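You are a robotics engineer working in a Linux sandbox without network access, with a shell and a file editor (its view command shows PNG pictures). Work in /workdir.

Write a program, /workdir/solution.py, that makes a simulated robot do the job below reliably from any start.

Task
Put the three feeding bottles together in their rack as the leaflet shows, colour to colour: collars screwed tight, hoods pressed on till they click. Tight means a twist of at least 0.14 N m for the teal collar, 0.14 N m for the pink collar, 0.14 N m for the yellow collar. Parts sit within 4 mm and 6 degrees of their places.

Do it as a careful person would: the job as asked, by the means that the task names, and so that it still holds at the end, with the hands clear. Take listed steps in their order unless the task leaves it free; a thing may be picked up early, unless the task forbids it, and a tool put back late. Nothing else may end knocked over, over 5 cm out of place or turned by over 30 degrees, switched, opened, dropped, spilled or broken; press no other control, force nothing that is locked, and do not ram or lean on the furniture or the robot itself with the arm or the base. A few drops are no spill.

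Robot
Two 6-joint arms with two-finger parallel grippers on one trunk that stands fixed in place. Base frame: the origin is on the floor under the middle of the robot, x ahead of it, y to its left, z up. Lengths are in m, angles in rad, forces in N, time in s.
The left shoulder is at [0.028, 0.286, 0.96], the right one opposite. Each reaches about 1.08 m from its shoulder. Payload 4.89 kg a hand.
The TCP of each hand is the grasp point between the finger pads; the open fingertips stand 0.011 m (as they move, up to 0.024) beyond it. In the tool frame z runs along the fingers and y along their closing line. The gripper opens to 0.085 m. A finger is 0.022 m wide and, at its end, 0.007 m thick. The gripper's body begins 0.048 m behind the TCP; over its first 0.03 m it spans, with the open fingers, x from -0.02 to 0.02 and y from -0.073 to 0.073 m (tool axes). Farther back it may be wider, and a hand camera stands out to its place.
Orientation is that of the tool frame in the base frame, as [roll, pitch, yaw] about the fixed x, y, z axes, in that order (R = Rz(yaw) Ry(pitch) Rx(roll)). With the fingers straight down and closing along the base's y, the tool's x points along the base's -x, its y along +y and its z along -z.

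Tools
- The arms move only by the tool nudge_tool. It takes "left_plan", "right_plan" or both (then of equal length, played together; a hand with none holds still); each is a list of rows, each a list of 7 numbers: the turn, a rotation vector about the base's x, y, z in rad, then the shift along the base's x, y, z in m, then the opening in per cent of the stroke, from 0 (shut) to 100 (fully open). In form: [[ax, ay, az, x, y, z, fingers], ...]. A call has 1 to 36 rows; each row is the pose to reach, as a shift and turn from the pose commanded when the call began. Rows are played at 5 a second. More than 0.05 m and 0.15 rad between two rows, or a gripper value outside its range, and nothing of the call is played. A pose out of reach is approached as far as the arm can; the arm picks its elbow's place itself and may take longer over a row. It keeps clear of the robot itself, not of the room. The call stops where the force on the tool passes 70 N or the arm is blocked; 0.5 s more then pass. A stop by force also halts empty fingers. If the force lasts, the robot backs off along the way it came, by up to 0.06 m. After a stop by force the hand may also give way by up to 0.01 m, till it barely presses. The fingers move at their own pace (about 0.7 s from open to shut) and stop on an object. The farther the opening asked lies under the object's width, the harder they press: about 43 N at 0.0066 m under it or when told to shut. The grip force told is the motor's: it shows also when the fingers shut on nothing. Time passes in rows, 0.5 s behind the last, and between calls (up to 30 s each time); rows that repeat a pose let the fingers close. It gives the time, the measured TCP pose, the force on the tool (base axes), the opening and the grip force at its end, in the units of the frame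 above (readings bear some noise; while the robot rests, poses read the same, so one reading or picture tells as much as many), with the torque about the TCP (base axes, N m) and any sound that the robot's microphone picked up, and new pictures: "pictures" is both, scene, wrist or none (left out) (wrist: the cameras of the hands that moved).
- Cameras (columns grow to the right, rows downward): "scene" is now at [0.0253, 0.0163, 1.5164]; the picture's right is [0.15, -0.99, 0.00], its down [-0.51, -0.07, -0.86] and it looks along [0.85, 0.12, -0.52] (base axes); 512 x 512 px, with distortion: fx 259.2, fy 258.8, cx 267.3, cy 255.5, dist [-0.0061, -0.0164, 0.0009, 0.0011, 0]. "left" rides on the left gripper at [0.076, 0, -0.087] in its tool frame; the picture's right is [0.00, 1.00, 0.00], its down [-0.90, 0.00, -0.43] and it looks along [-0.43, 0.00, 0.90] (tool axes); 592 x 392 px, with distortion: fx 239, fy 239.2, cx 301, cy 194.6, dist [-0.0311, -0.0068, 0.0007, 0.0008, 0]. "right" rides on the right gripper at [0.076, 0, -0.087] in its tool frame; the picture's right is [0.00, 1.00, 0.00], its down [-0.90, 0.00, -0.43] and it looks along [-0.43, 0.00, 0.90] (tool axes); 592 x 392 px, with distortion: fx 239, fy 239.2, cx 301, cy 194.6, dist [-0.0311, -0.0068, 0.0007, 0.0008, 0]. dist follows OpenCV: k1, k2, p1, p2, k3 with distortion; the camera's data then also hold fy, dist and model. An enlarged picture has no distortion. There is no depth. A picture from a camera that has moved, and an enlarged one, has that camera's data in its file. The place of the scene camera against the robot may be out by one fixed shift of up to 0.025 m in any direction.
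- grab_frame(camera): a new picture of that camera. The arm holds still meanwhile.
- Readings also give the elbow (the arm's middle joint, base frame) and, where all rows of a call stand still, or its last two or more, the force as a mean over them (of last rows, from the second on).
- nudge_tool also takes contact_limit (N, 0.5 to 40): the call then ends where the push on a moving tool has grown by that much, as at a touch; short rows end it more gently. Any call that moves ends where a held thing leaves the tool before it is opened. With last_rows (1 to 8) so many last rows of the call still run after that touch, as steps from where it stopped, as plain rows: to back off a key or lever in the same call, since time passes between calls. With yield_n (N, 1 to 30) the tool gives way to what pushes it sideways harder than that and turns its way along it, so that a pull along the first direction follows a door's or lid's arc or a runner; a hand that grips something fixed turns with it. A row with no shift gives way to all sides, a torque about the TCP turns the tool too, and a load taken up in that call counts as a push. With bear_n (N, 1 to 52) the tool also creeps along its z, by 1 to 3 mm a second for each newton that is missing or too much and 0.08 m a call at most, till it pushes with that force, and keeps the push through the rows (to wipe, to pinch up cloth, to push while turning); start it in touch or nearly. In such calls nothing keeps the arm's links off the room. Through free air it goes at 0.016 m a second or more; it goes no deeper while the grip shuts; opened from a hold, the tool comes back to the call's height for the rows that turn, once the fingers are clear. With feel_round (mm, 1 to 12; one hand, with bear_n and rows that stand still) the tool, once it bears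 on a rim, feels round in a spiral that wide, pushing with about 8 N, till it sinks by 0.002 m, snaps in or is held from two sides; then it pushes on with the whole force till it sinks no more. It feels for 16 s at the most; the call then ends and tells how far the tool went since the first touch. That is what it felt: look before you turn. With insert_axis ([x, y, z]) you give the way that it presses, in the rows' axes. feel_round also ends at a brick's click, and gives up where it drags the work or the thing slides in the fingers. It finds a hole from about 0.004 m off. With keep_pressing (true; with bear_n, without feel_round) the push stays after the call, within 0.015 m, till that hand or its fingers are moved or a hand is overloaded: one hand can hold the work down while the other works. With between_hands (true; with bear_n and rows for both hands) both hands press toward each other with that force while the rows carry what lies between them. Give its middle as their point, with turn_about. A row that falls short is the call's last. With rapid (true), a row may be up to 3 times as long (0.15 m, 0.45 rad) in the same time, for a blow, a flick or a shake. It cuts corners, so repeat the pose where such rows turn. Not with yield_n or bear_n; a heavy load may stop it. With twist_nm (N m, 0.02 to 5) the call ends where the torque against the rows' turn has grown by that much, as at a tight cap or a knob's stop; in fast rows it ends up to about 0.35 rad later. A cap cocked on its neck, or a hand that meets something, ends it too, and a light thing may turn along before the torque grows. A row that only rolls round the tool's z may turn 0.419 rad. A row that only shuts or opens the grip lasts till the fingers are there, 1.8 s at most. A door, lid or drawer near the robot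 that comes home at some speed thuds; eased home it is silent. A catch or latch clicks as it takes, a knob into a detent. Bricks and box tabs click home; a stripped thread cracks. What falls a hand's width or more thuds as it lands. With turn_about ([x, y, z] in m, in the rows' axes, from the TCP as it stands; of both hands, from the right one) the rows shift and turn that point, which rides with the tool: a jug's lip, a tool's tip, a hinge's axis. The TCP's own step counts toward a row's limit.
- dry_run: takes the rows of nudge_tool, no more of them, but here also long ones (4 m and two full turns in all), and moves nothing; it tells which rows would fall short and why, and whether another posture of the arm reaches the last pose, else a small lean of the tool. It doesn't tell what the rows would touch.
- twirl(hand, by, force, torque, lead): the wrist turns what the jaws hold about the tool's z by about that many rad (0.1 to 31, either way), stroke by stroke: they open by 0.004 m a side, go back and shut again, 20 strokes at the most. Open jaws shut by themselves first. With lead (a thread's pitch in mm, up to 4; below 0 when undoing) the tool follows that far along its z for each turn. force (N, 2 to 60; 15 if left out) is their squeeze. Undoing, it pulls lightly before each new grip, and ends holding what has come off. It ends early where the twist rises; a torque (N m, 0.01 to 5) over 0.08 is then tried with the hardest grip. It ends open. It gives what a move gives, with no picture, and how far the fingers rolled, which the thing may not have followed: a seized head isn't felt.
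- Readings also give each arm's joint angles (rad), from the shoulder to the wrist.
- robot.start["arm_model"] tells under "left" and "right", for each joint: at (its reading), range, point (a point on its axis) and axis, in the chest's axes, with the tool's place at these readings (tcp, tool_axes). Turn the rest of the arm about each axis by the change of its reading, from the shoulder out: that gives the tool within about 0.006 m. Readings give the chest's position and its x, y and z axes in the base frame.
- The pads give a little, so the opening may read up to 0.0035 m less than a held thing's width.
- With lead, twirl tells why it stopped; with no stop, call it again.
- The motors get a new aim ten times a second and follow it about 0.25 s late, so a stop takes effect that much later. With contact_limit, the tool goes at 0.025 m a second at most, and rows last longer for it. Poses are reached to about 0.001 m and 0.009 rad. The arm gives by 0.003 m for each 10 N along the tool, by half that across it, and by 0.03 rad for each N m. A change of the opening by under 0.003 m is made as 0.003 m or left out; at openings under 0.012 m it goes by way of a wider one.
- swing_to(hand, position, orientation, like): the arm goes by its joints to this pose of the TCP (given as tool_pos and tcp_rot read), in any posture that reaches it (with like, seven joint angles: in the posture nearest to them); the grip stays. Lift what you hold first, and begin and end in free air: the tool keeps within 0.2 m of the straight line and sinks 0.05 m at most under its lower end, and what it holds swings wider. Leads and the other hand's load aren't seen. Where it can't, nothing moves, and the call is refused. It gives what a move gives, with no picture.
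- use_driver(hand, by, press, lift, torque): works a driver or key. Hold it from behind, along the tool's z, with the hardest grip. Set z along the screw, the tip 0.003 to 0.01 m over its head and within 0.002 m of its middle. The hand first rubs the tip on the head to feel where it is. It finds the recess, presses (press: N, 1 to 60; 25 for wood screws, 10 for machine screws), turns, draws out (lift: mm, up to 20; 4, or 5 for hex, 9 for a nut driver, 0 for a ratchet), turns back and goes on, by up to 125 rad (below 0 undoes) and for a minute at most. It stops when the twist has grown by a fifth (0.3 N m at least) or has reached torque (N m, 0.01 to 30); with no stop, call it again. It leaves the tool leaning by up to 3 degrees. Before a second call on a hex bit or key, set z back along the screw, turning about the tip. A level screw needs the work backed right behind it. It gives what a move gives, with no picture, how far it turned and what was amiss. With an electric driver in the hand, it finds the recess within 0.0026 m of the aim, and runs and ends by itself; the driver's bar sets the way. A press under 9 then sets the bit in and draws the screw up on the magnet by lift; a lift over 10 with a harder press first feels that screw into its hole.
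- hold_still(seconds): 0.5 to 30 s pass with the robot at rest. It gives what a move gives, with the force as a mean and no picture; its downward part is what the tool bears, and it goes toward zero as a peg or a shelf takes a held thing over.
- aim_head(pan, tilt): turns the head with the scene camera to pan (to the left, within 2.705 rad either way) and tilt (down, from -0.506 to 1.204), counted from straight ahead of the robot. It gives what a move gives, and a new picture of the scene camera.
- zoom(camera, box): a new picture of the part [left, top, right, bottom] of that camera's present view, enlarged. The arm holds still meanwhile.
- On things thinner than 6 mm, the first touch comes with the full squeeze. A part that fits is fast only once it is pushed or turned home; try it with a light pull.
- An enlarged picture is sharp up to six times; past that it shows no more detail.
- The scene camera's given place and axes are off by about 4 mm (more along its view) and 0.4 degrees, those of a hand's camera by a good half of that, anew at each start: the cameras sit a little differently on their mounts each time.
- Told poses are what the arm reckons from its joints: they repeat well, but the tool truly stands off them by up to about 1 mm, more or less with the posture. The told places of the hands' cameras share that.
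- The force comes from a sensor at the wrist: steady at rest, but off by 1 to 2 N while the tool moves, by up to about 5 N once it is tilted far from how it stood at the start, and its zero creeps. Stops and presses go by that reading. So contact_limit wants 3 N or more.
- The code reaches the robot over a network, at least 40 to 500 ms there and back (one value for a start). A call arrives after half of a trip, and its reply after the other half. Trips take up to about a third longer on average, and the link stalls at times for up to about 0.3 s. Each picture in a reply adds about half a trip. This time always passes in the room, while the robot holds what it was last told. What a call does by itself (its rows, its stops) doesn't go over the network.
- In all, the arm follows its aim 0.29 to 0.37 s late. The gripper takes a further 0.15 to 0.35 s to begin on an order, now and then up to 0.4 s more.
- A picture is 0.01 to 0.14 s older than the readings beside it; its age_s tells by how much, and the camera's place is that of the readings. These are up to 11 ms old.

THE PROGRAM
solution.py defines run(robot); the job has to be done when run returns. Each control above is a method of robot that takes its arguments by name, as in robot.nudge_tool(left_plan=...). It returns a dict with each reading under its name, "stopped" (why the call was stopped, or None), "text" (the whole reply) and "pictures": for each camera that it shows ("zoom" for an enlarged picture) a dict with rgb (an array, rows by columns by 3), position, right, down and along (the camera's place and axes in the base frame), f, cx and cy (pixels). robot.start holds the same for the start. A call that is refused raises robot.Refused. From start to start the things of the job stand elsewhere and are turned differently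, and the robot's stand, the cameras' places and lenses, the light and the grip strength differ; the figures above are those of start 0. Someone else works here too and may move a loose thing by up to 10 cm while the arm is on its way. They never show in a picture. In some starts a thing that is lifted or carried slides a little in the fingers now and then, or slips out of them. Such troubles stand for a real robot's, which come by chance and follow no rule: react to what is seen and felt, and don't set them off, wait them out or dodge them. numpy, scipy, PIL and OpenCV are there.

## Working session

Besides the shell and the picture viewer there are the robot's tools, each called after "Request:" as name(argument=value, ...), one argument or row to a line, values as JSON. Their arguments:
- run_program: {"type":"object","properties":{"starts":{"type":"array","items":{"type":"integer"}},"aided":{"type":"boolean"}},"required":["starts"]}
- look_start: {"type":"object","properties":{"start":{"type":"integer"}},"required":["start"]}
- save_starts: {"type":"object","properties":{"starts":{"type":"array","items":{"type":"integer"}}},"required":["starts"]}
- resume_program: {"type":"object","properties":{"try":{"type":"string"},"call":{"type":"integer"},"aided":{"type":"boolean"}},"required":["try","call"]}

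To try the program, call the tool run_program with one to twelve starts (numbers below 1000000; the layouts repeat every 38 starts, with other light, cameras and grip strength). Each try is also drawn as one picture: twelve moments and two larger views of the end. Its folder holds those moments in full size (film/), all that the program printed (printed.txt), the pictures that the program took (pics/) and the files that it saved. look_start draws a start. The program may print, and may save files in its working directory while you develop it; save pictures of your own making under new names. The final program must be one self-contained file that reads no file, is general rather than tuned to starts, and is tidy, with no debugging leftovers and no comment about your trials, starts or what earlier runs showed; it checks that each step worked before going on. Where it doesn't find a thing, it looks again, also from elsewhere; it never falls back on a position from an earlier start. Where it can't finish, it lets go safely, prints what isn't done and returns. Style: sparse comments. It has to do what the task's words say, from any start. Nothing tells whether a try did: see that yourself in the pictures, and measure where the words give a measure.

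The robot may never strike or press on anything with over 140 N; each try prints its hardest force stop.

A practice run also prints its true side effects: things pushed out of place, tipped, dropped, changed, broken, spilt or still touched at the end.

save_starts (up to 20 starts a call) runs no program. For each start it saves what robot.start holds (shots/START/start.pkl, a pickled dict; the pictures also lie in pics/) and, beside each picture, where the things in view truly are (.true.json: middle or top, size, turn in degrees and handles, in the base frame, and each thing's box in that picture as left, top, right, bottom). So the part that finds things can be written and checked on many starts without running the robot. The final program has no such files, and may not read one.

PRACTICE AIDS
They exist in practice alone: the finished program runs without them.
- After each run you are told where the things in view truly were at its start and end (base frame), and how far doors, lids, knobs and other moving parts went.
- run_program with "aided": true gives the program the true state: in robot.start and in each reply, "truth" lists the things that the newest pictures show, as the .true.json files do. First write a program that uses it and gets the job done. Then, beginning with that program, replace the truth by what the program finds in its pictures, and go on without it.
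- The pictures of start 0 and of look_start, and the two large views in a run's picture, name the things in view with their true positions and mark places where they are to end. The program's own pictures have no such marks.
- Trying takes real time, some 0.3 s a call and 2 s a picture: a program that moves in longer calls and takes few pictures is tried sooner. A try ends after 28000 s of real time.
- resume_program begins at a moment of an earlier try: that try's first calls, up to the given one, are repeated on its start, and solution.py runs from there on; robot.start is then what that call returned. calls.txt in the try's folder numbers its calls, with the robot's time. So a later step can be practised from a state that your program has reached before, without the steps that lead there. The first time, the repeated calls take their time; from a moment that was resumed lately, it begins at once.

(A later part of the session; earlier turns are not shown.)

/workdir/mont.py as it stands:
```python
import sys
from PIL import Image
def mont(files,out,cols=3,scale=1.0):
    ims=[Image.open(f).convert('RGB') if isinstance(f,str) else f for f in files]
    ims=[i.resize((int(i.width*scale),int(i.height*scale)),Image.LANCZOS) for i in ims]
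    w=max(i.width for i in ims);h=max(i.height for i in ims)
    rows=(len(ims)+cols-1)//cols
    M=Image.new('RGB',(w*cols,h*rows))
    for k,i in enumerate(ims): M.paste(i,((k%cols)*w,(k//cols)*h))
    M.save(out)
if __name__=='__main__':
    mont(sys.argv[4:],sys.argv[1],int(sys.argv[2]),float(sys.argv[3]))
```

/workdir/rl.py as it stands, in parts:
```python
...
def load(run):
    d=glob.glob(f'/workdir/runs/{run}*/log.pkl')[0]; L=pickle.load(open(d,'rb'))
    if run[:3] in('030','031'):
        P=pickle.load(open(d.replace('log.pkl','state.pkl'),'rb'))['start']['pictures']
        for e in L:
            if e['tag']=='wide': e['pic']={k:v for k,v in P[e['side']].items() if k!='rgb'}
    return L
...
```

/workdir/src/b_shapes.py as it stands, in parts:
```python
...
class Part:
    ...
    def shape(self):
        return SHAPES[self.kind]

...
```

Request:
run_program(
  starts=[170,171,172,173,174,175,176,177,178,190,192,194],
  aided=false,
)

```text
start 170: the program ran to its end; ended at 1148 s after 586 calls; force stops 0; side effects: none; picture: runs/041_start170/film.png
truly, at the start (base frame, m): bottle rack middle [0.788, 0.204, 0.754], turned -142.0 degrees; teal feeding bottle middle [0.928, 0.496, 0.791], turned 135.0 degrees; air vent middle [0.83, 0.59, 0.76], turned 116.0 degrees; bottle teat middle [0.76, -0.008, 0.764], turned -91.0 degrees; pink feeding bottle middle [0.918, 0.41, 0.791], turned -83.0 degrees; air vent middle [0.777, 0.471, 0.76], turned 145.0 degrees; bottle teat middle [0.758, -0.093, 0.764], turned -91.0 degrees; yellow feeding bottle middle [0.912, 0.599, 0.791], turned 82.0 degrees; air vent middle [0.799, 0.395, 0.76], turned -83.0 degrees; bottle teat middle [0.757, -0.178, 0.764], turned -91.0 degrees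; teal collar middle [0.837, -0.18, 0.755], turned -91.0 degrees; bottle hood middle [0.92, -0.011, 0.767], turned -91.0 degrees; pink collar middle [0.84, -0.01, 0.755], turned -91.0 degrees; bottle hood middle [0.918, -0.096, 0.767], turned -91.0 degrees; yellow collar middle [0.838, -0.095, 0.755], turned -91.0 degrees; bottle hood middle [0.917, -0.181, 0.767], turned -91.0 degrees
truly, at the end (base frame, m): bottle rack middle [0.788, 0.203, 0.754], turned -142.0 degrees; teal feeding bottle middle [0.856, 0.256, 0.793], turned 10.0 degrees; air vent middle [0.721, 0.152, 0.837], turned 28.0 degrees; bottle teat middle [0.856, 0.255, 0.863], turned -148.0 degrees; pink feeding bottle middle [0.789, 0.203, 0.793], turned 163.0 degrees; air vent middle [0.856, 0.255, 0.837], turned 53.0 degrees; bottle teat middle [0.789, 0.203, 0.863], turned 156.0 degrees; yellow feeding bottle middle [0.722, 0.152, 0.793], turned 10.0 degrees; air vent middle [0.789, 0.203, 0.837], turned 146.0 degrees; bottle teat middle [0.721, 0.152, 0.863], turned -140.0 degrees; teal collar middle [0.856, 0.256, 0.841], turned -60.0 degrees; bottle hood middle [0.856, 0.256, 0.868], turned -79.0 degrees; pink collar middle [0.789, 0.203, 0.841], turned -89.0 degrees; bottle hood middle [0.789, 0.203, 0.868], turned -99.0 degrees; yellow collar middle [0.722, 0.152, 0.841], turned 48.0 degrees; bottle hood middle [0.722, 0.152, 0.868], turned -67.0 degrees
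The teal collar is tight at 0.28 N m.
The pink collar is tight at 0.29 N m.
The yellow collar is tight at 0.32 N m.
The teal bottle's hood has clicked.
The pink bottle's hood has clicked.
The yellow bottle's hood has clicked.
The three bottles are put together.

start 171: the program ran to its end; ended at 1254 s after 584 calls; force stops 0; side effects: none; picture: runs/041_start171/film.png
truly, at the start (base frame, m): bottle rack middle [0.841, 0.2, 0.754], turned -95.0 degrees; teal feeding bottle middle [0.912, 0.497, 0.791], turned -86.0 degrees; air vent middle [0.808, 0.598, 0.76], turned -24.0 degrees; bottle teat middle [0.76, -0.02, 0.764], turned -90.0 degrees; pink feeding bottle middle [0.918, 0.412, 0.791], turned -86.0 degrees; air vent middle [0.81, 0.468, 0.76], turned -102.0 degrees; bottle teat middle [0.76, -0.105, 0.764], turned -90.0 degrees; yellow feeding bottle middle [0.906, 0.582, 0.791], turned -86.0 degrees; air vent middle [0.798, 0.404, 0.76], turned -86.0 degrees; bottle teat middle [0.76, -0.19, 0.764], turned -90.0 degrees; teal collar middle [0.84, -0.19, 0.755], turned -90.0 degrees; bottle hood middle [0.92, -0.02, 0.767], turned -90.0 degrees; pink collar middle [0.84, -0.02, 0.755], turned -90.0 degrees; bottle hood middle [0.92, -0.105, 0.767], turned -90.0 degrees; yellow collar middle [0.84, -0.105, 0.755], turned -90.0 degrees; bottle hood middle [0.92, -0.19, 0.767], turned -90.0 degrees
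truly, at the end (base frame, m): bottle rack middle [0.842, 0.2, 0.754], turned -96.0 degrees; teal feeding bottle middle [0.851, 0.285, 0.793], turned -172.0 degrees; air vent middle [0.834, 0.116, 0.837], turned -108.0 degrees; bottle teat middle [0.852, 0.285, 0.863], turned 171.0 degrees; pink feeding bottle middle [0.843, 0.2, 0.793], turned -175.0 degrees; air vent middle [0.843, 0.2, 0.837], turned -164.0 degrees; bottle teat middle [0.842, 0.2, 0.863], turned -127.0 degrees; yellow feeding bottle middle [0.834, 0.116, 0.793], turned 162.0 degrees; air vent middle [0.851, 0.285, 0.837], turned 146.0 degrees; bottle teat middle [0.834, 0.116, 0.863], turned -132.0 degrees; teal collar middle [0.851, 0.285, 0.841], turned -17.0 degrees; bottle hood middle [0.851, 0.285, 0.868], turned -73.0 degrees; pink collar middle [0.843, 0.2, 0.841], turned 76.0 degrees; bottle hood middle [0.843, 0.2, 0.868], turned -91.0 degrees; yellow collar middle [0.834, 0.116, 0.841], turned 53.0 degrees; bottle hood middle [0.834, 0.116, 0.868], turned -62.0 degrees
The teal collar is tight at 0.26 N m.
The pink collar is tight at 0.23 N m.
The yellow collar is tight at 0.31 N m.
The teal bottle's hood has clicked.
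The pink bottle's hood has clicked.
The yellow bottle's hood has clicked.
The three bottles are put together.

start 172: the program ran to its end; ended at 1107 s after 583 calls; force stops 0; side effects: none; picture: runs/041_start172/film.png
truly, at the start (base frame, m): bottle rack middle [0.856, 0.259, 0.754], turned -176.0 degrees; teal feeding bottle middle [0.905, 0.555, 0.791], turned -90.0 degrees; air vent middle [0.759, 0.647, 0.76], turned 177.0 degrees; bottle teat middle [0.773, 0.04, 0.764], turned -89.0 degrees; pink feeding bottle middle [0.888, 0.469, 0.791], turned -122.0 degrees; air vent middle [0.819, 0.553, 0.76], turned 125.0 degrees; bottle teat middle [0.757, -0.048, 0.764], turned -12.0 degrees; yellow feeding bottle middle [0.905, 0.64, 0.791], turned -90.0 degrees; air vent middle [0.785, 0.47, 0.76], turned -90.0 degrees; bottle teat middle [0.776, -0.13, 0.764], turned -89.0 degrees; teal collar middle [0.856, -0.129, 0.755], turned -89.0 degrees; bottle hood middle [0.933, 0.043, 0.767], turned -89.0 degrees; pink collar middle [0.853, 0.041, 0.755], turned -89.0 degrees; bottle hood middle [0.934, -0.042, 0.767], turned -89.0 degrees; yellow collar middle [0.854, -0.044, 0.755], turned -89.0 degrees; bottle hood middle [0.936, -0.127, 0.767], turned -89.0 degrees
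truly, at the end (base frame, m): bottle rack middle [0.829, 0.314, 0.754], turned -173.0 degrees; teal feeding bottle middle [0.914, 0.324, 0.793], turned 176.0 degrees; air vent middle [0.83, 0.314, 0.837], turned 38.0 degrees; bottle teat middle [0.914, 0.325, 0.863], turned -116.0 degrees; pink feeding bottle middle [0.83, 0.314, 0.793], turned 109.0 degrees; air vent middle [0.745, 0.305, 0.837], turned 54.0 degrees; bottle teat middle [0.83, 0.314, 0.863], turned -132.0 degrees; yellow feeding bottle middle [0.745, 0.305, 0.793], turned -169.0 degrees; air vent middle [0.914, 0.324, 0.837], turned -149.0 degrees; bottle teat middle [0.745, 0.305, 0.863], turned -117.0 degrees; teal collar middle [0.914, 0.324, 0.841], turned 85.0 degrees; bottle hood middle [0.914, 0.324, 0.868], turned -73.0 degrees; pink collar middle [0.83, 0.314, 0.841], turned 16.0 degrees; bottle hood middle [0.83, 0.314, 0.868], turned -92.0 degrees; yellow collar middle [0.745, 0.305, 0.841], turned 55.0 degrees; bottle hood middle [0.745, 0.305, 0.868], turned -55.0 degrees
Trouble with drawing the rack in: the rack is no longer where it was
The teal collar is tight at 0.29 N m.
The pink collar is tight at 0.27 N m.
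The yellow collar is tight at 0.23 N m.
The teal bottle's hood has clicked.
The pink bottle's hood has clicked.
The yellow bottle's hood has clicked.
The three bottles are put together.

start 173: the program ran to its end; ended at 1292 s after 558 calls; force stops 0; side effects: none; picture: runs/041_start173/film.png
truly, at the start (base frame, m): bottle rack middle [0.787, 0.225, 0.754], turned 53.0 degrees; teal feeding bottle middle [0.855, 0.505, 0.791], turned -90.0 degrees; air vent middle [0.752, 0.582, 0.76], turned -165.0 degrees; bottle teat middle [0.814, 0.054, 0.76], turned -158.0 degrees; pink feeding bottle middle [0.88, 0.42, 0.791], turned -96.0 degrees; air vent middle [0.76, 0.5, 0.76], turned 146.0 degrees; bottle teat middle [0.716, -0.039, 0.764], turned 73.0 degrees; yellow feeding bottle middle [0.844, 0.609, 0.791], turned 50.0 degrees; air vent middle [0.735, 0.42, 0.76], turned -90.0 degrees; bottle teat middle [0.715, -0.196, 0.764], turned -88.0 degrees; teal collar middle [0.795, -0.194, 0.755], turned -88.0 degrees; bottle hood middle [0.87, -0.021, 0.767], turned -88.0 degrees; pink collar middle [0.79, -0.024, 0.755], turned -88.0 degrees; bottle hood middle [0.872, -0.106, 0.767], turned -88.0 degrees; yellow collar middle [0.792, -0.109, 0.755], turned -88.0 degrees; bottle hood middle [0.875, -0.191, 0.767], turned -88.0 degrees
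truly, at the end (base frame, m): bottle rack middle [0.787, 0.225, 0.754], turned 53.0 degrees; teal feeding bottle middle [0.736, 0.158, 0.793], turned 160.0 degrees; air vent middle [0.839, 0.294, 0.837], turned 58.0 degrees; bottle teat middle [0.787, 0.226, 0.863], turned 156.0 degrees; pink feeding bottle middle [0.788, 0.226, 0.793], turned 165.0 degrees; air vent middle [0.787, 0.226, 0.837], turned 8.0 degrees; bottle teat middle [0.736, 0.157, 0.863], turned -28.0 degrees; yellow feeding bottle middle [0.839, 0.294, 0.793], turned -73.0 degrees; air vent middle [0.736, 0.157, 0.837], turned 136.0 degrees; bottle teat middle [0.839, 0.294, 0.863], turned -169.0 degrees; teal collar middle [0.736, 0.158, 0.841], turned 0.0 degrees; bottle hood middle [0.736, 0.158, 0.868], turned -81.0 degrees; pink collar middle [0.787, 0.226, 0.841], turned 18.0 degrees; bottle hood middle [0.787, 0.226, 0.868], turned -65.0 degrees; yellow collar middle [0.839, 0.294, 0.841], turned 19.0 degrees; bottle hood middle [0.839, 0.294, 0.868], turned -51.0 degrees
The teal collar is tight at 0.21 N m.
The pink collar is tight at 0.26 N m.
The yellow collar is tight at 0.22 N m.
The teal bottle's hood has clicked.
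The pink bottle's hood has clicked.
The yellow bottle's hood has clicked.
The three bottles are put together.

start 174: the program ran to its end; ended at 1117 s after 522 calls; force stops 0; side effects: none; picture: runs/041_start174/film.png
truly, at the start (base frame, m): bottle rack middle [0.739, 0.304, 0.754], turned 11.0 degrees; teal feeding bottle middle [0.888, 0.586, 0.791], turned -70.0 degrees; air vent middle [0.699, 0.607, 0.76], turned 151.0 degrees; bottle teat middle [0.708, 0.102, 0.764], turned 95.0 degrees; pink feeding bottle middle [0.892, 0.505, 0.791], turned 10.0 degrees; air vent middle [0.778, 0.572, 0.76], turned 38.0 degrees; bottle teat middle [0.731, 0.184, 0.76], turned -156.0 degrees; yellow feeding bottle middle [0.83, 0.693, 0.791], turned 113.0 degrees; air vent middle [0.748, 0.502, 0.76], turned -87.0 degrees; bottle teat middle [0.71, -0.09, 0.764], turned -90.0 degrees; teal collar middle [0.79, -0.09, 0.755], turned -90.0 degrees; bottle hood middle [0.87, 0.08, 0.767], turned -90.0 degrees; pink collar middle [0.796, 0.092, 0.755], turned 76.0 degrees; bottle hood middle [0.87, -0.005, 0.767], turned -90.0 degrees; yellow collar middle [0.79, -0.005, 0.755], turned -90.0 degrees; bottle hood middle [0.87, -0.09, 0.767], turned -90.0 degrees
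truly, at the end (base frame, m): bottle rack middle [0.739, 0.304, 0.754], turned 11.0 degrees; teal feeding bottle middle [0.657, 0.289, 0.793], turned 104.0 degrees; air vent middle [0.657, 0.289, 0.837], turned 5.0 degrees; bottle teat middle [0.74, 0.305, 0.863], turned 20.0 degrees; pink feeding bottle middle [0.74, 0.305, 0.793], turned -154.0 degrees; air vent middle [0.823, 0.32, 0.837], turned -122.0 degrees; bottle teat middle [0.657, 0.289, 0.863], turned 94.0 degrees; yellow feeding bottle middle [0.824, 0.321, 0.793], turned -54.0 degrees; air vent middle [0.74, 0.304, 0.837], turned 107.0 degrees; bottle teat middle [0.823, 0.32, 0.863], turned 160.0 degrees; teal collar middle [0.657, 0.289, 0.841], turned 7.0 degrees; bottle hood middle [0.657, 0.289, 0.868], turned -63.0 degrees; pink collar middle [0.74, 0.305, 0.841], turned 119.0 degrees; bottle hood middle [0.74, 0.305, 0.868], turned -74.0 degrees; yellow collar middle [0.824, 0.321, 0.841], turned -29.0 degrees; bottle hood middle [0.824, 0.321, 0.868], turned -65.0 degrees
The teal collar is tight at 0.31 N m.
The pink collar is tight at 0.26 N m.
The yellow collar is tight at 0.33 N m.
The teal bottle's hood has clicked.
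The pink bottle's hood has clicked.
The yellow bottle's hood has clicked.
The three bottles are put together.

start 175: the program ran to its end; ended at 1315 s after 649 calls; force stops 0; side effects: none; picture: runs/041_start175/film.png
truly, at the start (base frame, m): bottle rack middle [0.794, 0.187, 0.754], turned -148.0 degrees; teal feeding bottle middle [0.855, 0.455, 0.791], turned -90.0 degrees; air vent middle [0.767, 0.541, 0.76], turned -100.0 degrees; bottle teat middle [0.743, -0.051, 0.764], turned -97.0 degrees; pink feeding bottle middle [0.815, 0.373, 0.791], turned 42.0 degrees; air vent middle [0.716, 0.455, 0.76], turned -170.0 degrees; bottle teat middle [0.742, -0.121, 0.764], turned 29.0 degrees; yellow feeding bottle middle [0.855, 0.54, 0.791], turned -90.0 degrees; air vent middle [0.735, 0.37, 0.76], turned -90.0 degrees; bottle teat middle [0.724, -0.22, 0.764], turned -97.0 degrees; teal collar middle [0.803, -0.229, 0.755], turned -97.0 degrees; bottle hood middle [0.902, -0.069, 0.767], turned -97.0 degrees; pink collar middle [0.823, -0.06, 0.755], turned -97.0 degrees; bottle hood middle [0.892, -0.154, 0.767], turned -97.0 degrees; yellow collar middle [0.817, -0.133, 0.755], turned 1.0 degrees; bottle hood middle [0.882, -0.238, 0.767], turned -97.0 degrees
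truly, at the end (base frame, m): bottle rack middle [0.795, 0.187, 0.754], turned -148.0 degrees; teal feeding bottle middle [0.868, 0.233, 0.793], turned 92.0 degrees; air vent middle [0.795, 0.188, 0.837], turned 123.0 degrees; bottle teat middle [0.867, 0.232, 0.863], turned 170.0 degrees; pink feeding bottle middle [0.796, 0.188, 0.793], turned -80.0 degrees; air vent middle [0.724, 0.142, 0.837], turned 128.0 degrees; bottle teat middle [0.795, 0.187, 0.863], turned -59.0 degrees; yellow feeding bottle middle [0.724, 0.143, 0.793], turned -149.0 degrees; air vent middle [0.867, 0.233, 0.837], turned 149.0 degrees; bottle teat middle [0.723, 0.143, 0.863], turned -116.0 degrees; teal collar middle [0.868, 0.233, 0.841], turned -28.0 degrees; bottle hood middle [0.868, 0.233, 0.868], turned -88.0 degrees; pink collar middle [0.796, 0.188, 0.841], turned 11.0 degrees; bottle hood middle [0.796, 0.188, 0.868], turned -91.0 degrees; yellow collar middle [0.724, 0.143, 0.841], turned 152.0 degrees; bottle hood middle [0.724, 0.143, 0.868], turned -70.0 degrees
Trouble with the teal set's vent: the vent is no longer where it was
The teal collar is tight at 0.31 N m.
The pink collar is tight at 0.22 N m.
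The yellow collar is tight at 0.23 N m.
The teal bottle's hood has clicked.
The pink bottle's hood has clicked.
The yellow bottle's hood has clicked.
The three bottles are put together.

start 176: the program ran to its end; ended at 1362 s after 610 calls; force stops 0; side effects: none; picture: runs/041_start176/film.png
truly, at the start (base frame, m): bottle rack middle [0.735, 0.094, 0.754], turned 131.0 degrees; teal feeding bottle middle [0.839, 0.409, 0.791], turned 132.0 degrees; air vent middle [0.762, 0.496, 0.76], turned -130.0 degrees; bottle teat middle [0.71, -0.12, 0.764], turned -90.0 degrees; pink feeding bottle middle [0.806, 0.314, 0.791], turned -5.0 degrees; air vent middle [0.708, 0.415, 0.76], turned -84.0 degrees; bottle teat middle [0.697, -0.195, 0.764], turned 108.0 degrees; yellow feeding bottle middle [0.855, 0.49, 0.791], turned -90.0 degrees; air vent middle [0.735, 0.32, 0.76], turned -90.0 degrees; bottle teat middle [0.71, -0.29, 0.764], turned -90.0 degrees; teal collar middle [0.79, -0.29, 0.755], turned -90.0 degrees; bottle hood middle [0.88, -0.119, 0.767], turned -163.0 degrees; pink collar middle [0.79, -0.12, 0.755], turned -90.0 degrees; bottle hood middle [0.87, -0.205, 0.767], turned -90.0 degrees; yellow collar middle [0.79, -0.205, 0.755], turned -90.0 degrees; bottle hood middle [0.87, -0.29, 0.767], turned -90.0 degrees
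truly, at the end (base frame, m): bottle rack middle [0.735, 0.094, 0.754], turned 131.0 degrees; teal feeding bottle middle [0.792, 0.029, 0.793], turned -44.0 degrees; air vent middle [0.681, 0.158, 0.837], turned 148.0 degrees; bottle teat middle [0.793, 0.03, 0.863], turned 135.0 degrees; pink feeding bottle middle [0.736, 0.094, 0.793], turned 67.0 degrees; air vent middle [0.792, 0.03, 0.837], turned 131.0 degrees; bottle teat middle [0.735, 0.094, 0.863], turned 170.0 degrees; yellow feeding bottle middle [0.681, 0.159, 0.793], turned -174.0 degrees; air vent middle [0.736, 0.094, 0.837], turned -18.0 degrees; bottle teat middle [0.68, 0.158, 0.863], turned -135.0 degrees; teal collar middle [0.792, 0.029, 0.841], turned 42.0 degrees; bottle hood middle [0.792, 0.029, 0.868], turned -148.0 degrees; pink collar middle [0.736, 0.094, 0.841], turned -155.0 degrees; bottle hood middle [0.736, 0.094, 0.868], turned -71.0 degrees; yellow collar middle [0.681, 0.159, 0.841], turned 53.0 degrees; bottle hood middle [0.681, 0.159, 0.868], turned -63.0 degrees
The teal collar is tight at 0.26 N m.
The pink collar is tight at 0.23 N m.
The yellow collar is tight at 0.36 N m.
The teal bottle's hood has clicked.
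The pink bottle's hood has clicked.
The yellow bottle's hood has clicked.
The three bottles are put together.

start 177: the program ran to its end; ended at 1308 s after 596 calls; force stops 0; side effects: none; picture: runs/041_start177/film.png
truly, at the start (base frame, m): bottle rack middle [0.813, 0.251, 0.754], turned -169.0 degrees; teal feeding bottle middle [0.931, 0.512, 0.791], turned 65.0 degrees; air vent middle [0.836, 0.577, 0.76], turned 164.0 degrees; bottle teat middle [0.791, -0.02, 0.764], turned -89.0 degrees; pink feeding bottle middle [0.905, 0.42, 0.791], turned -90.0 degrees; air vent middle [0.741, 0.535, 0.76], turned 112.0 degrees; bottle teat middle [0.793, -0.104, 0.764], turned -89.0 degrees; yellow feeding bottle middle [0.905, 0.59, 0.791], turned -90.0 degrees; air vent middle [0.785, 0.42, 0.76], turned -90.0 degrees; bottle teat middle [0.795, -0.189, 0.764], turned -89.0 degrees; teal collar middle [0.875, -0.188, 0.755], turned -89.0 degrees; bottle hood middle [0.951, -0.016, 0.767], turned -89.0 degrees; pink collar middle [0.871, -0.018, 0.755], turned -89.0 degrees; bottle hood middle [0.953, -0.101, 0.767], turned -89.0 degrees; yellow collar middle [0.873, -0.103, 0.755], turned -89.0 degrees; bottle hood middle [0.955, -0.186, 0.767], turned -89.0 degrees
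truly, at the end (base frame, m): bottle rack middle [0.813, 0.25, 0.754], turned -169.0 degrees; teal feeding bottle middle [0.897, 0.267, 0.793], turned -42.0 degrees; air vent middle [0.73, 0.233, 0.837], turned 87.0 degrees; bottle teat middle [0.896, 0.267, 0.863], turned 171.0 degrees; pink feeding bottle middle [0.814, 0.25, 0.793], turned 143.0 degrees; air vent middle [0.897, 0.267, 0.837], turned -30.0 degrees; bottle teat middle [0.813, 0.25, 0.863], turned 169.0 degrees; yellow feeding bottle middle [0.73, 0.234, 0.793], turned -167.0 degrees; air vent middle [0.813, 0.25, 0.837], turned 146.0 degrees; bottle teat middle [0.73, 0.234, 0.863], turned -129.0 degrees; teal collar middle [0.897, 0.267, 0.841], turned -17.0 degrees; bottle hood middle [0.897, 0.267, 0.868], turned -86.0 degrees; pink collar middle [0.814, 0.25, 0.841], turned 22.0 degrees; bottle hood middle [0.814, 0.25, 0.868], turned -88.0 degrees; yellow collar middle [0.73, 0.234, 0.841], turned 59.0 degrees; bottle hood middle [0.73, 0.234, 0.868], turned -54.0 degrees
The teal collar is tight at 0.27 N m.
The pink collar is tight at 0.30 N m.
The yellow collar is tight at 0.33 N m.
The teal bottle's hood has clicked.
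The pink bottle's hood has clicked.
The yellow bottle's hood has clicked.
The three bottles are put together.

start 178: the program ran to its end; ended at 1372 s after 686 calls; force stops 0; side effects: none; picture: runs/041_start178/film.png
truly, at the start (base frame, m): bottle rack middle [0.821, 0.222, 0.754], turned 178.0 degrees; teal feeding bottle middle [0.846, 0.462, 0.791], turned -147.0 degrees; air vent middle [0.822, 0.566, 0.76], turned 46.0 degrees; bottle teat middle [0.751, 0.052, 0.76], turned 167.0 degrees; pink feeding bottle middle [0.886, 0.364, 0.791], turned -80.0 degrees; air vent middle [0.747, 0.451, 0.76], turned -4.0 degrees; bottle teat middle [0.78, -0.053, 0.764], turned -7.0 degrees; yellow feeding bottle middle [0.905, 0.54, 0.791], turned -90.0 degrees; air vent middle [0.785, 0.37, 0.76], turned -90.0 degrees; bottle teat middle [0.78, -0.235, 0.764], turned -93.0 degrees; teal collar middle [0.86, -0.239, 0.755], turned -93.0 degrees; bottle hood middle [0.949, -0.074, 0.767], turned -93.0 degrees; pink collar middle [0.869, -0.069, 0.755], turned -93.0 degrees; bottle hood middle [0.945, -0.159, 0.767], turned -93.0 degrees; yellow collar middle [0.865, -0.154, 0.755], turned -93.0 degrees; bottle hood middle [0.94, -0.243, 0.767], turned -93.0 degrees
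truly, at the end (base frame, m): bottle rack middle [0.821, 0.222, 0.754], turned 178.0 degrees; teal feeding bottle middle [0.907, 0.219, 0.793], turned 159.0 degrees; bottle teat middle [0.907, 0.22, 0.863], turned 142.0 degrees; pink feeding bottle middle [0.823, 0.222, 0.793], turned 28.0 degrees; bottle teat middle [0.822, 0.223, 0.863], turned 99.0 degrees; yellow feeding bottle middle [0.738, 0.226, 0.793], turned 129.0 degrees; bottle teat middle [0.737, 0.226, 0.863], turned -169.0 degrees; teal collar middle [0.907, 0.219, 0.841], turned 59.0 degrees; bottle hood middle [0.907, 0.219, 0.868], turned -87.0 degrees; pink collar middle [0.823, 0.222, 0.841], turned -108.0 degrees; bottle hood middle [0.823, 0.222, 0.868], turned -87.0 degrees; yellow collar middle [0.738, 0.226, 0.841], turned 4.0 degrees; bottle hood middle [0.738, 0.226, 0.868], turned -62.0 degrees; bottle tray middle [0.84, 0.455, 0.745], turned -90.0 degrees
The teal collar is tight at 0.21 N m.
The pink collar is tight at 0.31 N m.
The yellow collar is tight at 0.27 N m.
The teal bottle's hood has clicked.
The pink bottle's hood has clicked.
Trouble with the yellow set's hood: the hood slipped out of the fingers
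The yellow bottle's hood has clicked.
The three bottles are put together.

start 190: the program ran to its end; ended at 1829 s after 710 calls; force stops 0; side effects: none; picture: runs/041_start190/film.png
truly, at the start (base frame, m): bottle rack middle [0.912, 0.205, 0.754], turned -180.0 degrees; teal feeding bottle middle [0.907, 0.449, 0.791], turned -114.0 degrees; air vent middle [0.794, 0.544, 0.76], turned -159.0 degrees; bottle teat middle [0.83, -0.076, 0.764], turned -89.0 degrees; pink feeding bottle middle [0.938, 0.363, 0.791], turned -13.0 degrees; air vent middle [0.791, 0.477, 0.76], turned 161.0 degrees; bottle teat middle [0.83, -0.142, 0.764], turned 80.0 degrees; yellow feeding bottle middle [0.955, 0.54, 0.791], turned -90.0 degrees; air vent middle [0.835, 0.37, 0.76], turned -90.0 degrees; bottle teat middle [0.834, -0.246, 0.764], turned -89.0 degrees; teal collar middle [0.914, -0.244, 0.755], turned -89.0 degrees; bottle hood middle [0.99, -0.072, 0.767], turned -89.0 degrees; pink collar middle [0.91, -0.074, 0.755], turned -89.0 degrees; bottle hood middle [0.992, -0.157, 0.767], turned -89.0 degrees; yellow collar middle [0.912, -0.159, 0.755], turned -89.0 degrees; bottle hood middle [1.003, -0.245, 0.767], turned 88.0 degrees
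truly, at the end (base frame, m): bottle rack middle [0.909, 0.207, 0.754], turned -179.0 degrees; teal feeding bottle middle [0.995, 0.208, 0.793], turned -160.0 degrees; bottle teat middle [0.995, 0.208, 0.863], turned -117.0 degrees; pink feeding bottle middle [0.91, 0.207, 0.793], turned -139.0 degrees; bottle teat middle [0.91, 0.207, 0.863], turned -44.0 degrees; yellow feeding bottle middle [0.825, 0.206, 0.793], turned 128.0 degrees; bottle teat middle [0.825, 0.206, 0.863], turned -171.0 degrees; teal collar middle [0.995, 0.208, 0.841], turned 37.0 degrees; bottle hood middle [0.995, 0.208, 0.868], turned -59.0 degrees; pink collar middle [0.91, 0.207, 0.841], turned -14.0 degrees; bottle hood middle [0.91, 0.207, 0.868], turned -58.0 degrees; yellow collar middle [0.825, 0.206, 0.841], turned 1.0 degrees; bottle hood middle [0.825, 0.206, 0.868], turned 118.0 degrees
The teal collar is tight at 0.35 N m.
The pink collar is tight at 0.22 N m.
The yellow collar is tight at 0.25 N m.
The teal bottle's hood has clicked.
The pink bottle's hood has clicked.
Trouble with the yellow set's hood: the hood is no longer where it was
The yellow bottle's hood has clicked.
The three bottles are put together.

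start 192: the program ran to its end; ended at 1720 s after 726 calls; force stops 0; side effects: none; picture: runs/041_start192/film.png
truly, at the start (base frame, m): bottle rack middle [0.874, 0.065, 0.754], turned 165.0 degrees; teal feeding bottle middle [0.898, 0.412, 0.791], turned 13.0 degrees; air vent middle [0.808, 0.507, 0.76], turned -125.0 degrees; bottle teat middle [0.81, -0.12, 0.764], turned -90.0 degrees; pink feeding bottle middle [0.93, 0.32, 0.791], turned -165.0 degrees; air vent middle [0.821, 0.413, 0.76], turned -117.0 degrees; bottle teat middle [0.81, -0.205, 0.764], turned -90.0 degrees; yellow feeding bottle middle [0.948, 0.502, 0.791], turned -35.0 degrees; air vent middle [0.835, 0.32, 0.76], turned -90.0 degrees; bottle teat middle [0.81, -0.29, 0.764], turned -90.0 degrees; teal collar middle [0.89, -0.29, 0.755], turned -90.0 degrees; bottle hood middle [0.97, -0.12, 0.767], turned -90.0 degrees; pink collar middle [0.89, -0.12, 0.755], turned -90.0 degrees; bottle hood middle [0.97, -0.205, 0.767], turned -90.0 degrees; yellow collar middle [0.89, -0.205, 0.755], turned -90.0 degrees; bottle hood middle [0.97, -0.29, 0.767], turned -90.0 degrees
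truly, at the end (base frame, m): bottle rack middle [0.872, 0.066, 0.754], turned 166.0 degrees; teal feeding bottle middle [0.955, 0.045, 0.793], turned -128.0 degrees; bottle teat middle [0.956, 0.046, 0.863], turned 153.0 degrees; pink feeding bottle middle [0.872, 0.066, 0.793], turned 60.0 degrees; bottle teat middle [0.871, 0.065, 0.863], turned 173.0 degrees; yellow feeding bottle middle [0.791, 0.087, 0.793], turned -179.0 degrees; bottle teat middle [0.791, 0.088, 0.863], turned -119.0 degrees; teal collar middle [0.955, 0.045, 0.841], turned 3.0 degrees; bottle hood middle [0.955, 0.045, 0.868], turned -99.0 degrees; pink collar middle [0.872, 0.066, 0.841], turned -38.0 degrees; bottle hood middle [0.872, 0.066, 0.868], turned -74.0 degrees; yellow collar middle [0.791, 0.087, 0.841], turned 1.0 degrees; bottle hood middle [0.791, 0.087, 0.868], turned -60.0 degrees
The teal collar is tight at 0.29 N m.
The pink collar is tight at 0.28 N m.
The yellow collar is tight at 0.30 N m.
The teal bottle's hood has clicked.
The pink bottle's hood has clicked.
The yellow bottle's hood has clicked.
The three bottles are put together.

start 194: the program ran to its end; ended at 1234 s after 554 calls; force stops 0; side effects: none; picture: runs/041_start194/film.png
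truly, at the start (base frame, m): bottle rack middle [0.864, 0.239, 0.754], turned -94.0 degrees; teal feeding bottle middle [0.905, 0.555, 0.791], turned -90.0 degrees; air vent middle [0.824, 0.595, 0.76], turned 17.0 degrees; bottle teat middle [0.762, 0.136, 0.76], turned -24.0 degrees; pink feeding bottle middle [0.905, 0.47, 0.791], turned -90.0 degrees; air vent middle [0.743, 0.533, 0.76], turned -92.0 degrees; bottle teat middle [0.765, -0.001, 0.764], turned -97.0 degrees; yellow feeding bottle middle [0.905, 0.64, 0.791], turned -90.0 degrees; air vent middle [0.785, 0.47, 0.76], turned -90.0 degrees; bottle teat middle [0.759, -0.135, 0.764], turned -90.0 degrees; teal collar middle [0.839, -0.136, 0.755], turned -90.0 degrees; bottle hood middle [0.92, 0.034, 0.767], turned -90.0 degrees; pink collar middle [0.84, 0.034, 0.755], turned -90.0 degrees; bottle hood middle [0.932, -0.05, 0.767], turned -4.0 degrees; yellow collar middle [0.84, -0.051, 0.755], turned -90.0 degrees; bottle hood middle [0.926, -0.15, 0.767], turned 103.0 degrees
truly, at the end (base frame, m): bottle rack middle [0.863, 0.239, 0.754], turned -94.0 degrees; teal feeding bottle middle [0.869, 0.324, 0.793], turned 106.0 degrees; air vent middle [0.858, 0.154, 0.837], turned -70.0 degrees; bottle teat middle [0.869, 0.324, 0.863], turned -128.0 degrees; pink feeding bottle middle [0.864, 0.239, 0.793], turned 101.0 degrees; air vent middle [0.87, 0.324, 0.837], turned 130.0 degrees; bottle teat middle [0.864, 0.24, 0.863], turned 158.0 degrees; yellow feeding bottle middle [0.859, 0.154, 0.793], turned 153.0 degrees; air vent middle [0.864, 0.239, 0.837], turned 129.0 degrees; bottle teat middle [0.858, 0.153, 0.863], turned -129.0 degrees; teal collar middle [0.869, 0.324, 0.841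], turned 14.0 degrees; bottle hood middle [0.869, 0.324, 0.868], turned -73.0 degrees; pink collar middle [0.864, 0.239, 0.841], turned 15.0 degrees; bottle hood middle [0.864, 0.239, 0.868], turned 19.0 degrees; yellow collar middle [0.859, 0.154, 0.841], turned 49.0 degrees; bottle hood middle [0.859, 0.154, 0.868], turned 128.0 degrees
The teal collar is tight at 0.34 N m.
The pink collar is tight at 0.24 N m.
The yellow collar is tight at 0.31 N m.
The teal bottle's hood has clicked.
The pink bottle's hood has clicked.
The yellow bottle's hood has clicked.
The three bottles are put together.
```

```bash
cd /workdir && cmp solution.py x/final_v041.py && echo same; cat vc.py; echo ----; cat ms.py; echo ----; ls runs/041_start178 runs/041_start178/film; ls runs/041_start178/pics | grep -c png; head -5 runs/041_start178/calls.txt
```

```text
same
import json,glob,numpy as np,sys
from PIL import Image,ImageDraw
from mont import mont
B={151:[]}
sh={148:None}
ims=[]
for s in B:
    rows=[]
    for f in sorted(glob.glob(f'runs/036_start{s}/pics/*_zoom.json')):
        c=json.load(open(f)); im=np.asarray(Image.open(f[:-5]+'.png').convert('RGB')).astype(float)
        h,w=im.shape[:2]; p=im[h//2-25:h//2+25,w//2-25:w//2+25].mean((0,1))
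        o=np.array(c['position']); d=np.array(c['along'])+np.array(c['right'])*(w/2-c['cx'])/c['f']+np.array(c['down'])*(h/2-c['cy'])/c['f']
        q=o+d*(0.84-o[2])/d[2]
        if q[1]>0.25 and q[1]<0.4 and p[2]>1.25*p[0] and p[2]>1.1*p[1]: rows.append((f,q))
    last=rows[-1][0]
    # the last three blue close-ups at neck level, by bottle
    out=[]
    for f,q in rows[::-1]:
        if all(np.linalg.norm(q-x[1])>0.05 for x in out): out.append((f,q))
        if len(out)==3: break
    for f,q in out[::-1]:
        im=Image.open(f[:-5]+'.png').convert('RGB'); ImageDraw.Draw(im).text((5,5),f"{s} {f.split('/')[-1]} {np.round(q,3)}",fill='red'); ims.append(im); print(s,f,np.round(q,3))
mont(ims,'v/a.png',3,0.7)
----
import sys,glob,os
from PIL import Image,ImageDraw
from mont import mont
run,a,b=sys.argv[1],int(sys.argv[2]),int(sys.argv[3]); cols=int(sys.argv[4]) if len(sys.argv)>4 else 6
ims=[]
for f in sorted(glob.glob(f'runs/{run}/pics/*.png')):
    n=int(os.path.basename(f).split('_')[0])
    if a<=n<=b:
        im=Image.open(f).convert('RGB').resize((1500//cols,int(1500//cols*392/592))); ImageDraw.Draw(im).text((3,3),os.path.basename(f)[:-4],fill='red'); ims.append(im)
mont(ims,'v/a.png',cols,1.0); print(len(ims))
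----
runs/041_start178:
calls.txt
film
film.png
pics
printed.txt
solution.py

runs/041_start178/film:
00_0s.png
01_42s.png
02_98s.png
03_142s.png
04_205s.png
05_332s.png
06_474s.png
07_723s.png
08_847s.png
09_999s.png
10_1232s.png
11_1372s.png
194
1 2.9 s nudge_tool
2 5.6 s nudge_tool
3 5.7 s grab_frame
4 9.8 s nudge_tool
5 9.9 s zoom
```

View /workdir/runs/041_start178/film.png

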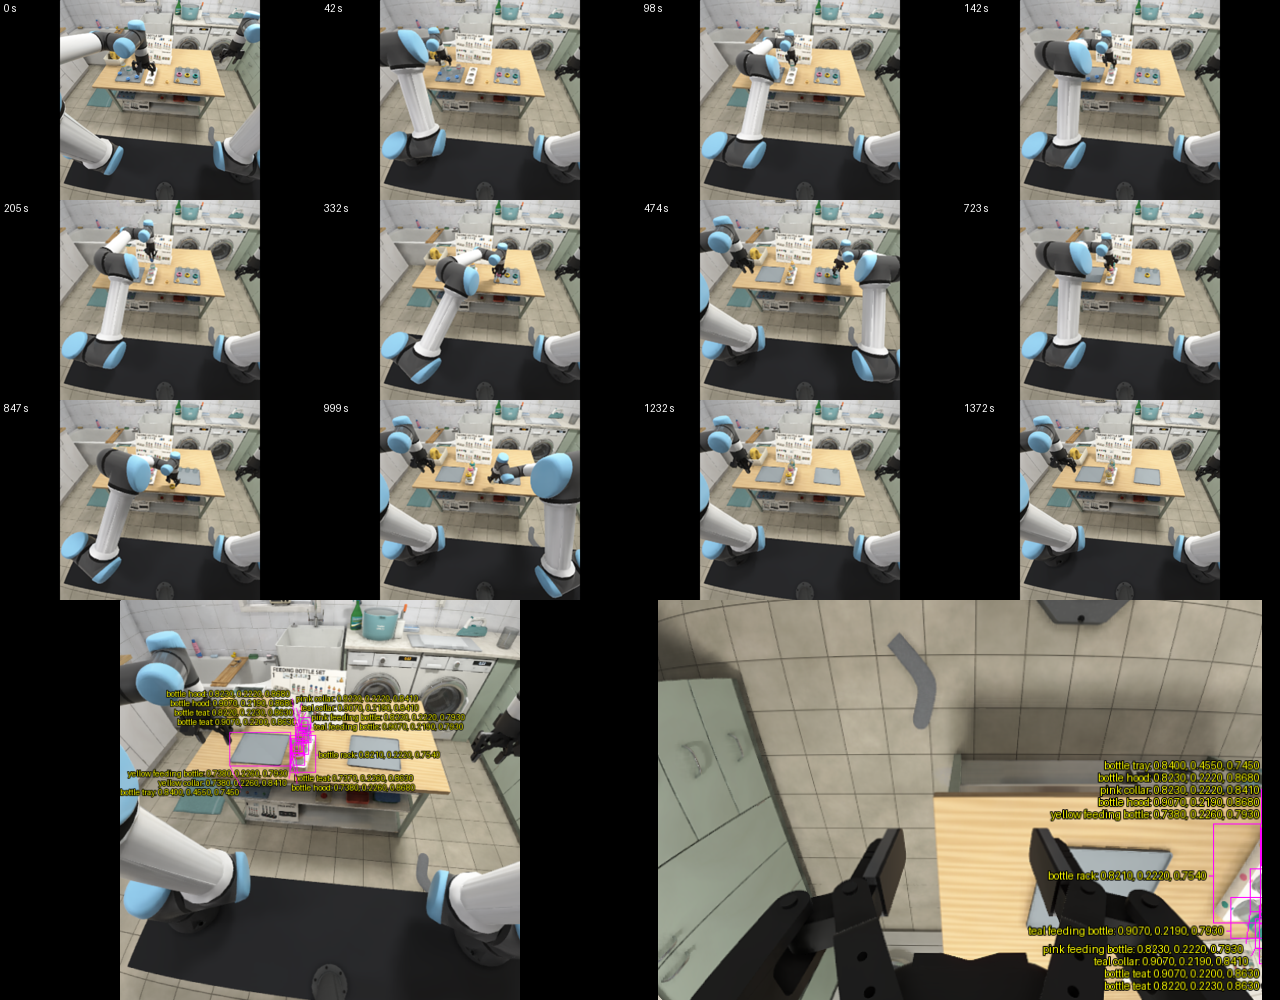

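```bash
cd /workdir && cat > vc2.py <<'E'
import json,glob,numpy as np
from PIL import Image,ImageDraw
from mont import mont
B={178:[(0.907,0.219),(0.823,0.222),(0.738,0.226)],190:None,192:None}
ims=[]
for s in B:
    rows=[]
    for f in sorted(glob.glob(f'runs/041_start{s}/pics/*_zoom.json')):
        c=json.load(open(f)); im=np.asarray(Image.open(f[:-5]+'.png').convert('RGB')).astype(float)
        h,w=im.shape[:2]; p=im[h//2-25:h//2+25,w//2-25:w//2+25].mean((0,1))
        o=np.array(c['position']); d=np.array(c['along'])+np.array(c['right'])*(w/2-c['cx'])/c['f']+np.array(c['down'])*(h/2-c['cy'])/c['f']
        q=o+d*(0.84-o[2])/d[2]
        if -0.0<q[1]<0.27 and p[2]>1.25*p[0] and p[2]>1.1*p[1]: rows.append((f,q))
    out=[]
    for f,q in rows[::-1]:
        if all(np.linalg.norm(q-x[1])>0.05 for x in out): out.append((f,q))
        if len(out)==3: break
    for f,q in out[::-1]:
        im=Image.open(f[:-5]+'.png').convert('RGB'); ImageDraw.Draw(im).text((5,5),f"{s} {f.split('/')[-1]} {np.round(q,3)}",fill='red'); ims.append(im); print(s,f,np.round(q,3))
mont(ims,'v/vents.png',3,0.7)
E
python vc2.py; cat runs/041_start178/printed.txt; tail -150 runs/041_start178/calls.txt | awk '{printf "%s:%s:%s ", $1,$2,$4}'; ls runs/041_start178/pics/*.png | tail -50 | xargs -n1 basename | tr '\n' ' '
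```

```text
178 runs/041_start178/pics/220_zoom.json [0.904 0.217 0.84 ]
178 runs/041_start178/pics/243_zoom.json [0.82  0.221 0.84 ]
178 runs/041_start178/pics/291_zoom.json [0.734 0.225 0.84 ]
190 runs/041_start190/pics/238_zoom.json [0.912 0.205 0.84 ]
190 runs/041_start190/pics/261_zoom.json [0.827 0.206 0.84 ]
190 runs/041_start190/pics/308_zoom.json [0.742 0.205 0.84 ]
192 runs/041_start192/pics/235_zoom.json [0.866 0.066 0.84 ]
192 runs/041_start192/pics/282_zoom.json [0.783 0.088 0.84 ]
192 runs/041_start192/pics/330_zoom.json [0.701 0.109 0.84 ]
The teal collar is tight at 0.21 N m.
The pink collar is tight at 0.31 N m.
The yellow collar is tight at 0.27 N m.
The teal bottle's hood has clicked.
The pink bottle's hood has clicked.
Trouble with the yellow set's hood: the hood slipped out of the fingers
The yellow bottle's hood has clicked.
The three bottles are put together.
537:1068.7:nudge_tool 538:1070.4:nudge_tool 539:1071.9:nudge_tool 540:1076.3:nudge_tool 541:1080.8:nudge_tool 542:1080.9:zoom 543:1083.8:nudge_tool 544:1091.7:nudge_tool 545:1092.6:nudge_tool 546:1092.7:zoom 547:1096.7:nudge_tool 548:1096.8:zoom 549:1099.6:nudge_tool 550:1100.7:nudge_tool 551:1102.6:nudge_tool 552:1104.9:nudge_tool 553:1105.0:zoom 554:1108.6:nudge_tool 555:1116.5:nudge_tool 556:1119.4:nudge_tool 557:1119.5:zoom 558:1120.9:nudge_tool 559:1124.7:nudge_tool 560:1126.2:nudge_tool 561:1128.5:nudge_tool 562:1132.6:nudge_tool 563:1136.9:nudge_tool 564:1137.0:zoom 565:1138.9:nudge_tool 566:1146.8:nudge_tool 567:1147.9:nudge_tool 568:1148.0:zoom 569:1152.0:nudge_tool 570:1152.1:zoom 571:1154.8:nudge_tool 572:1156.7:nudge_tool 573:1159.0:nudge_tool 574:1161.9:nudge_tool 575:1162.0:zoom 576:1162.2:zoom 577:1163.8:nudge_tool 578:1166.7:nudge_tool 579:1166.8:zoom 580:1168.2:nudge_tool 581:1171.9:nudge_tool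 582:1173.4:nudge_tool 583:1174.7:nudge_tool 584:1174.8:zoom 585:1176.7:nudge_tool 586:1178.0:nudge_tool 587:1179.9:nudge_tool 588:1181.0:nudge_tool 589:1183.3:nudge_tool 590:1185.6:nudge_tool 591:1188.0:nudge_tool 592:1189.7:nudge_tool 593:1191.0:nudge_tool 594:1194.8:nudge_tool 595:1199.1:nudge_tool 596:1199.1:zoom 597:1201.7:nudge_tool 598:1209.6:nudge_tool 599:1210.7:nudge_tool 600:1210.8:zoom 601:1214.8:nudge_tool 602:1214.8:zoom 603:1217.2:nudge_tool 604:1218.8:nudge_tool 605:1220.5:nudge_tool 606:1221.8:nudge_tool 607:1221.9:zoom 608:1224.5:nudge_tool 609:1226.6:nudge_tool 610:1226.7:grab_frame 611:1227.9:zoom 612:1231.7:nudge_tool 613:1234.8:nudge_tool 614:1234.9:grab_frame 615:1236.2:zoom 616:1239.5:nudge_tool 617:1239.5:grab_frame 618:1240.9:zoom 619:1242.8:nudge_tool 620:1242.8:zoom 621:1244.5:nudge_tool 622:1244.5:zoom 623:1246.3:nudge_tool 624:1246.4:zoom 625:1246.6:zoom 626:1250.1:nudge_tool 627:1254.4:nudge_tool 628:1254.5:zoom 629:1257.1:nudge_tool 630:1265.0:nudge_tool 631:1265.1:zoom 632:1269.1:nudge_tool 633:1269.2:zoom 634:1271.5:nudge_tool 635:1272.6:nudge_tool 636:1274.5:nudge_tool 637:1276.8:nudge_tool 638:1276.9:zoom 639:1278.6:nudge_tool 640:1282.1:nudge_tool 641:1290.0:nudge_tool 642:1292.9:nudge_tool 643:1293.0:zoom 644:1294.4:nudge_tool 645:1298.2:nudge_tool 646:1299.7:nudge_tool 647:1302.0:nudge_tool 648:1306.5:nudge_tool 649:1310.6:nudge_tool 650:1310.7:zoom 651:1313.4:nudge_tool 652:1321.3:nudge_tool 653:1322.5:nudge_tool 654:1322.5:zoom 655:1326.5:nudge_tool 656:1326.6:zoom 657:1329.1:nudge_tool 658:1330.2:nudge_tool 659:1332.2:nudge_tool 660:1334.5:nudge_tool 661:1336.6:nudge_tool 662:1336.7:zoom 663:1336.8:zoom 664:1338.5:nudge_tool 665:1341.4:nudge_tool 666:1341.4:zoom 667:1342.8:nudge_tool 668:1346.6:nudge_tool 669:1348.1:nudge_tool 670:1349.4:nudge_tool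 671:1349.5:zoom 672:1351.4:nudge_tool 673:1352.7:nudge_tool 674:1354.6:nudge_tool 675:1355.6:nudge_tool 676:1358.0:nudge_tool 677:1360.2:nudge_tool 678:1362.0:nudge_tool 679:1363.3:nudge_tool 680:1365.4:nudge_tool 681:1365.5:zoom 682:1367.1:nudge_tool 683:1367.1:zoom 684:1368.8:nudge_tool 685:1368.8:zoom 686:1372.0:nudge_tool 552_zoom.png 557_zoom.png 564_zoom.png 567_zoom.png 569_zoom.png 575_zoom.png 576_zoom.png 579_zoom.png 585_zoom.png 597_zoom.png 601_zoom.png 603_zoom.png 608_zoom.png 613_zoom.png 620_zoom.png 624_zoom.png 626_zoom.png 631_zoom.png 632_zoom.png 635_zoom.png 641_zoom.png 653_zoom.png 657_zoom.png 659_zoom.png 664_zoom.png 667_right.png 668_zoom.png 672_left.png 673_zoom.png 675_left.png 676_zoom.png 678_zoom.png 680_zoom.png 682_zoom.png 683_zoom.png 686_zoom.png 689_zoom.png 691_zoom.png 696_zoom.png 701_zoom.png 709_zoom.png 713_zoom.png 715_zoom.png 721_zoom.png 722_zoom.png 725_zoom.png 730_zoom.png 740_zoom.png 743_zoom.png 745_zoom.png 
```

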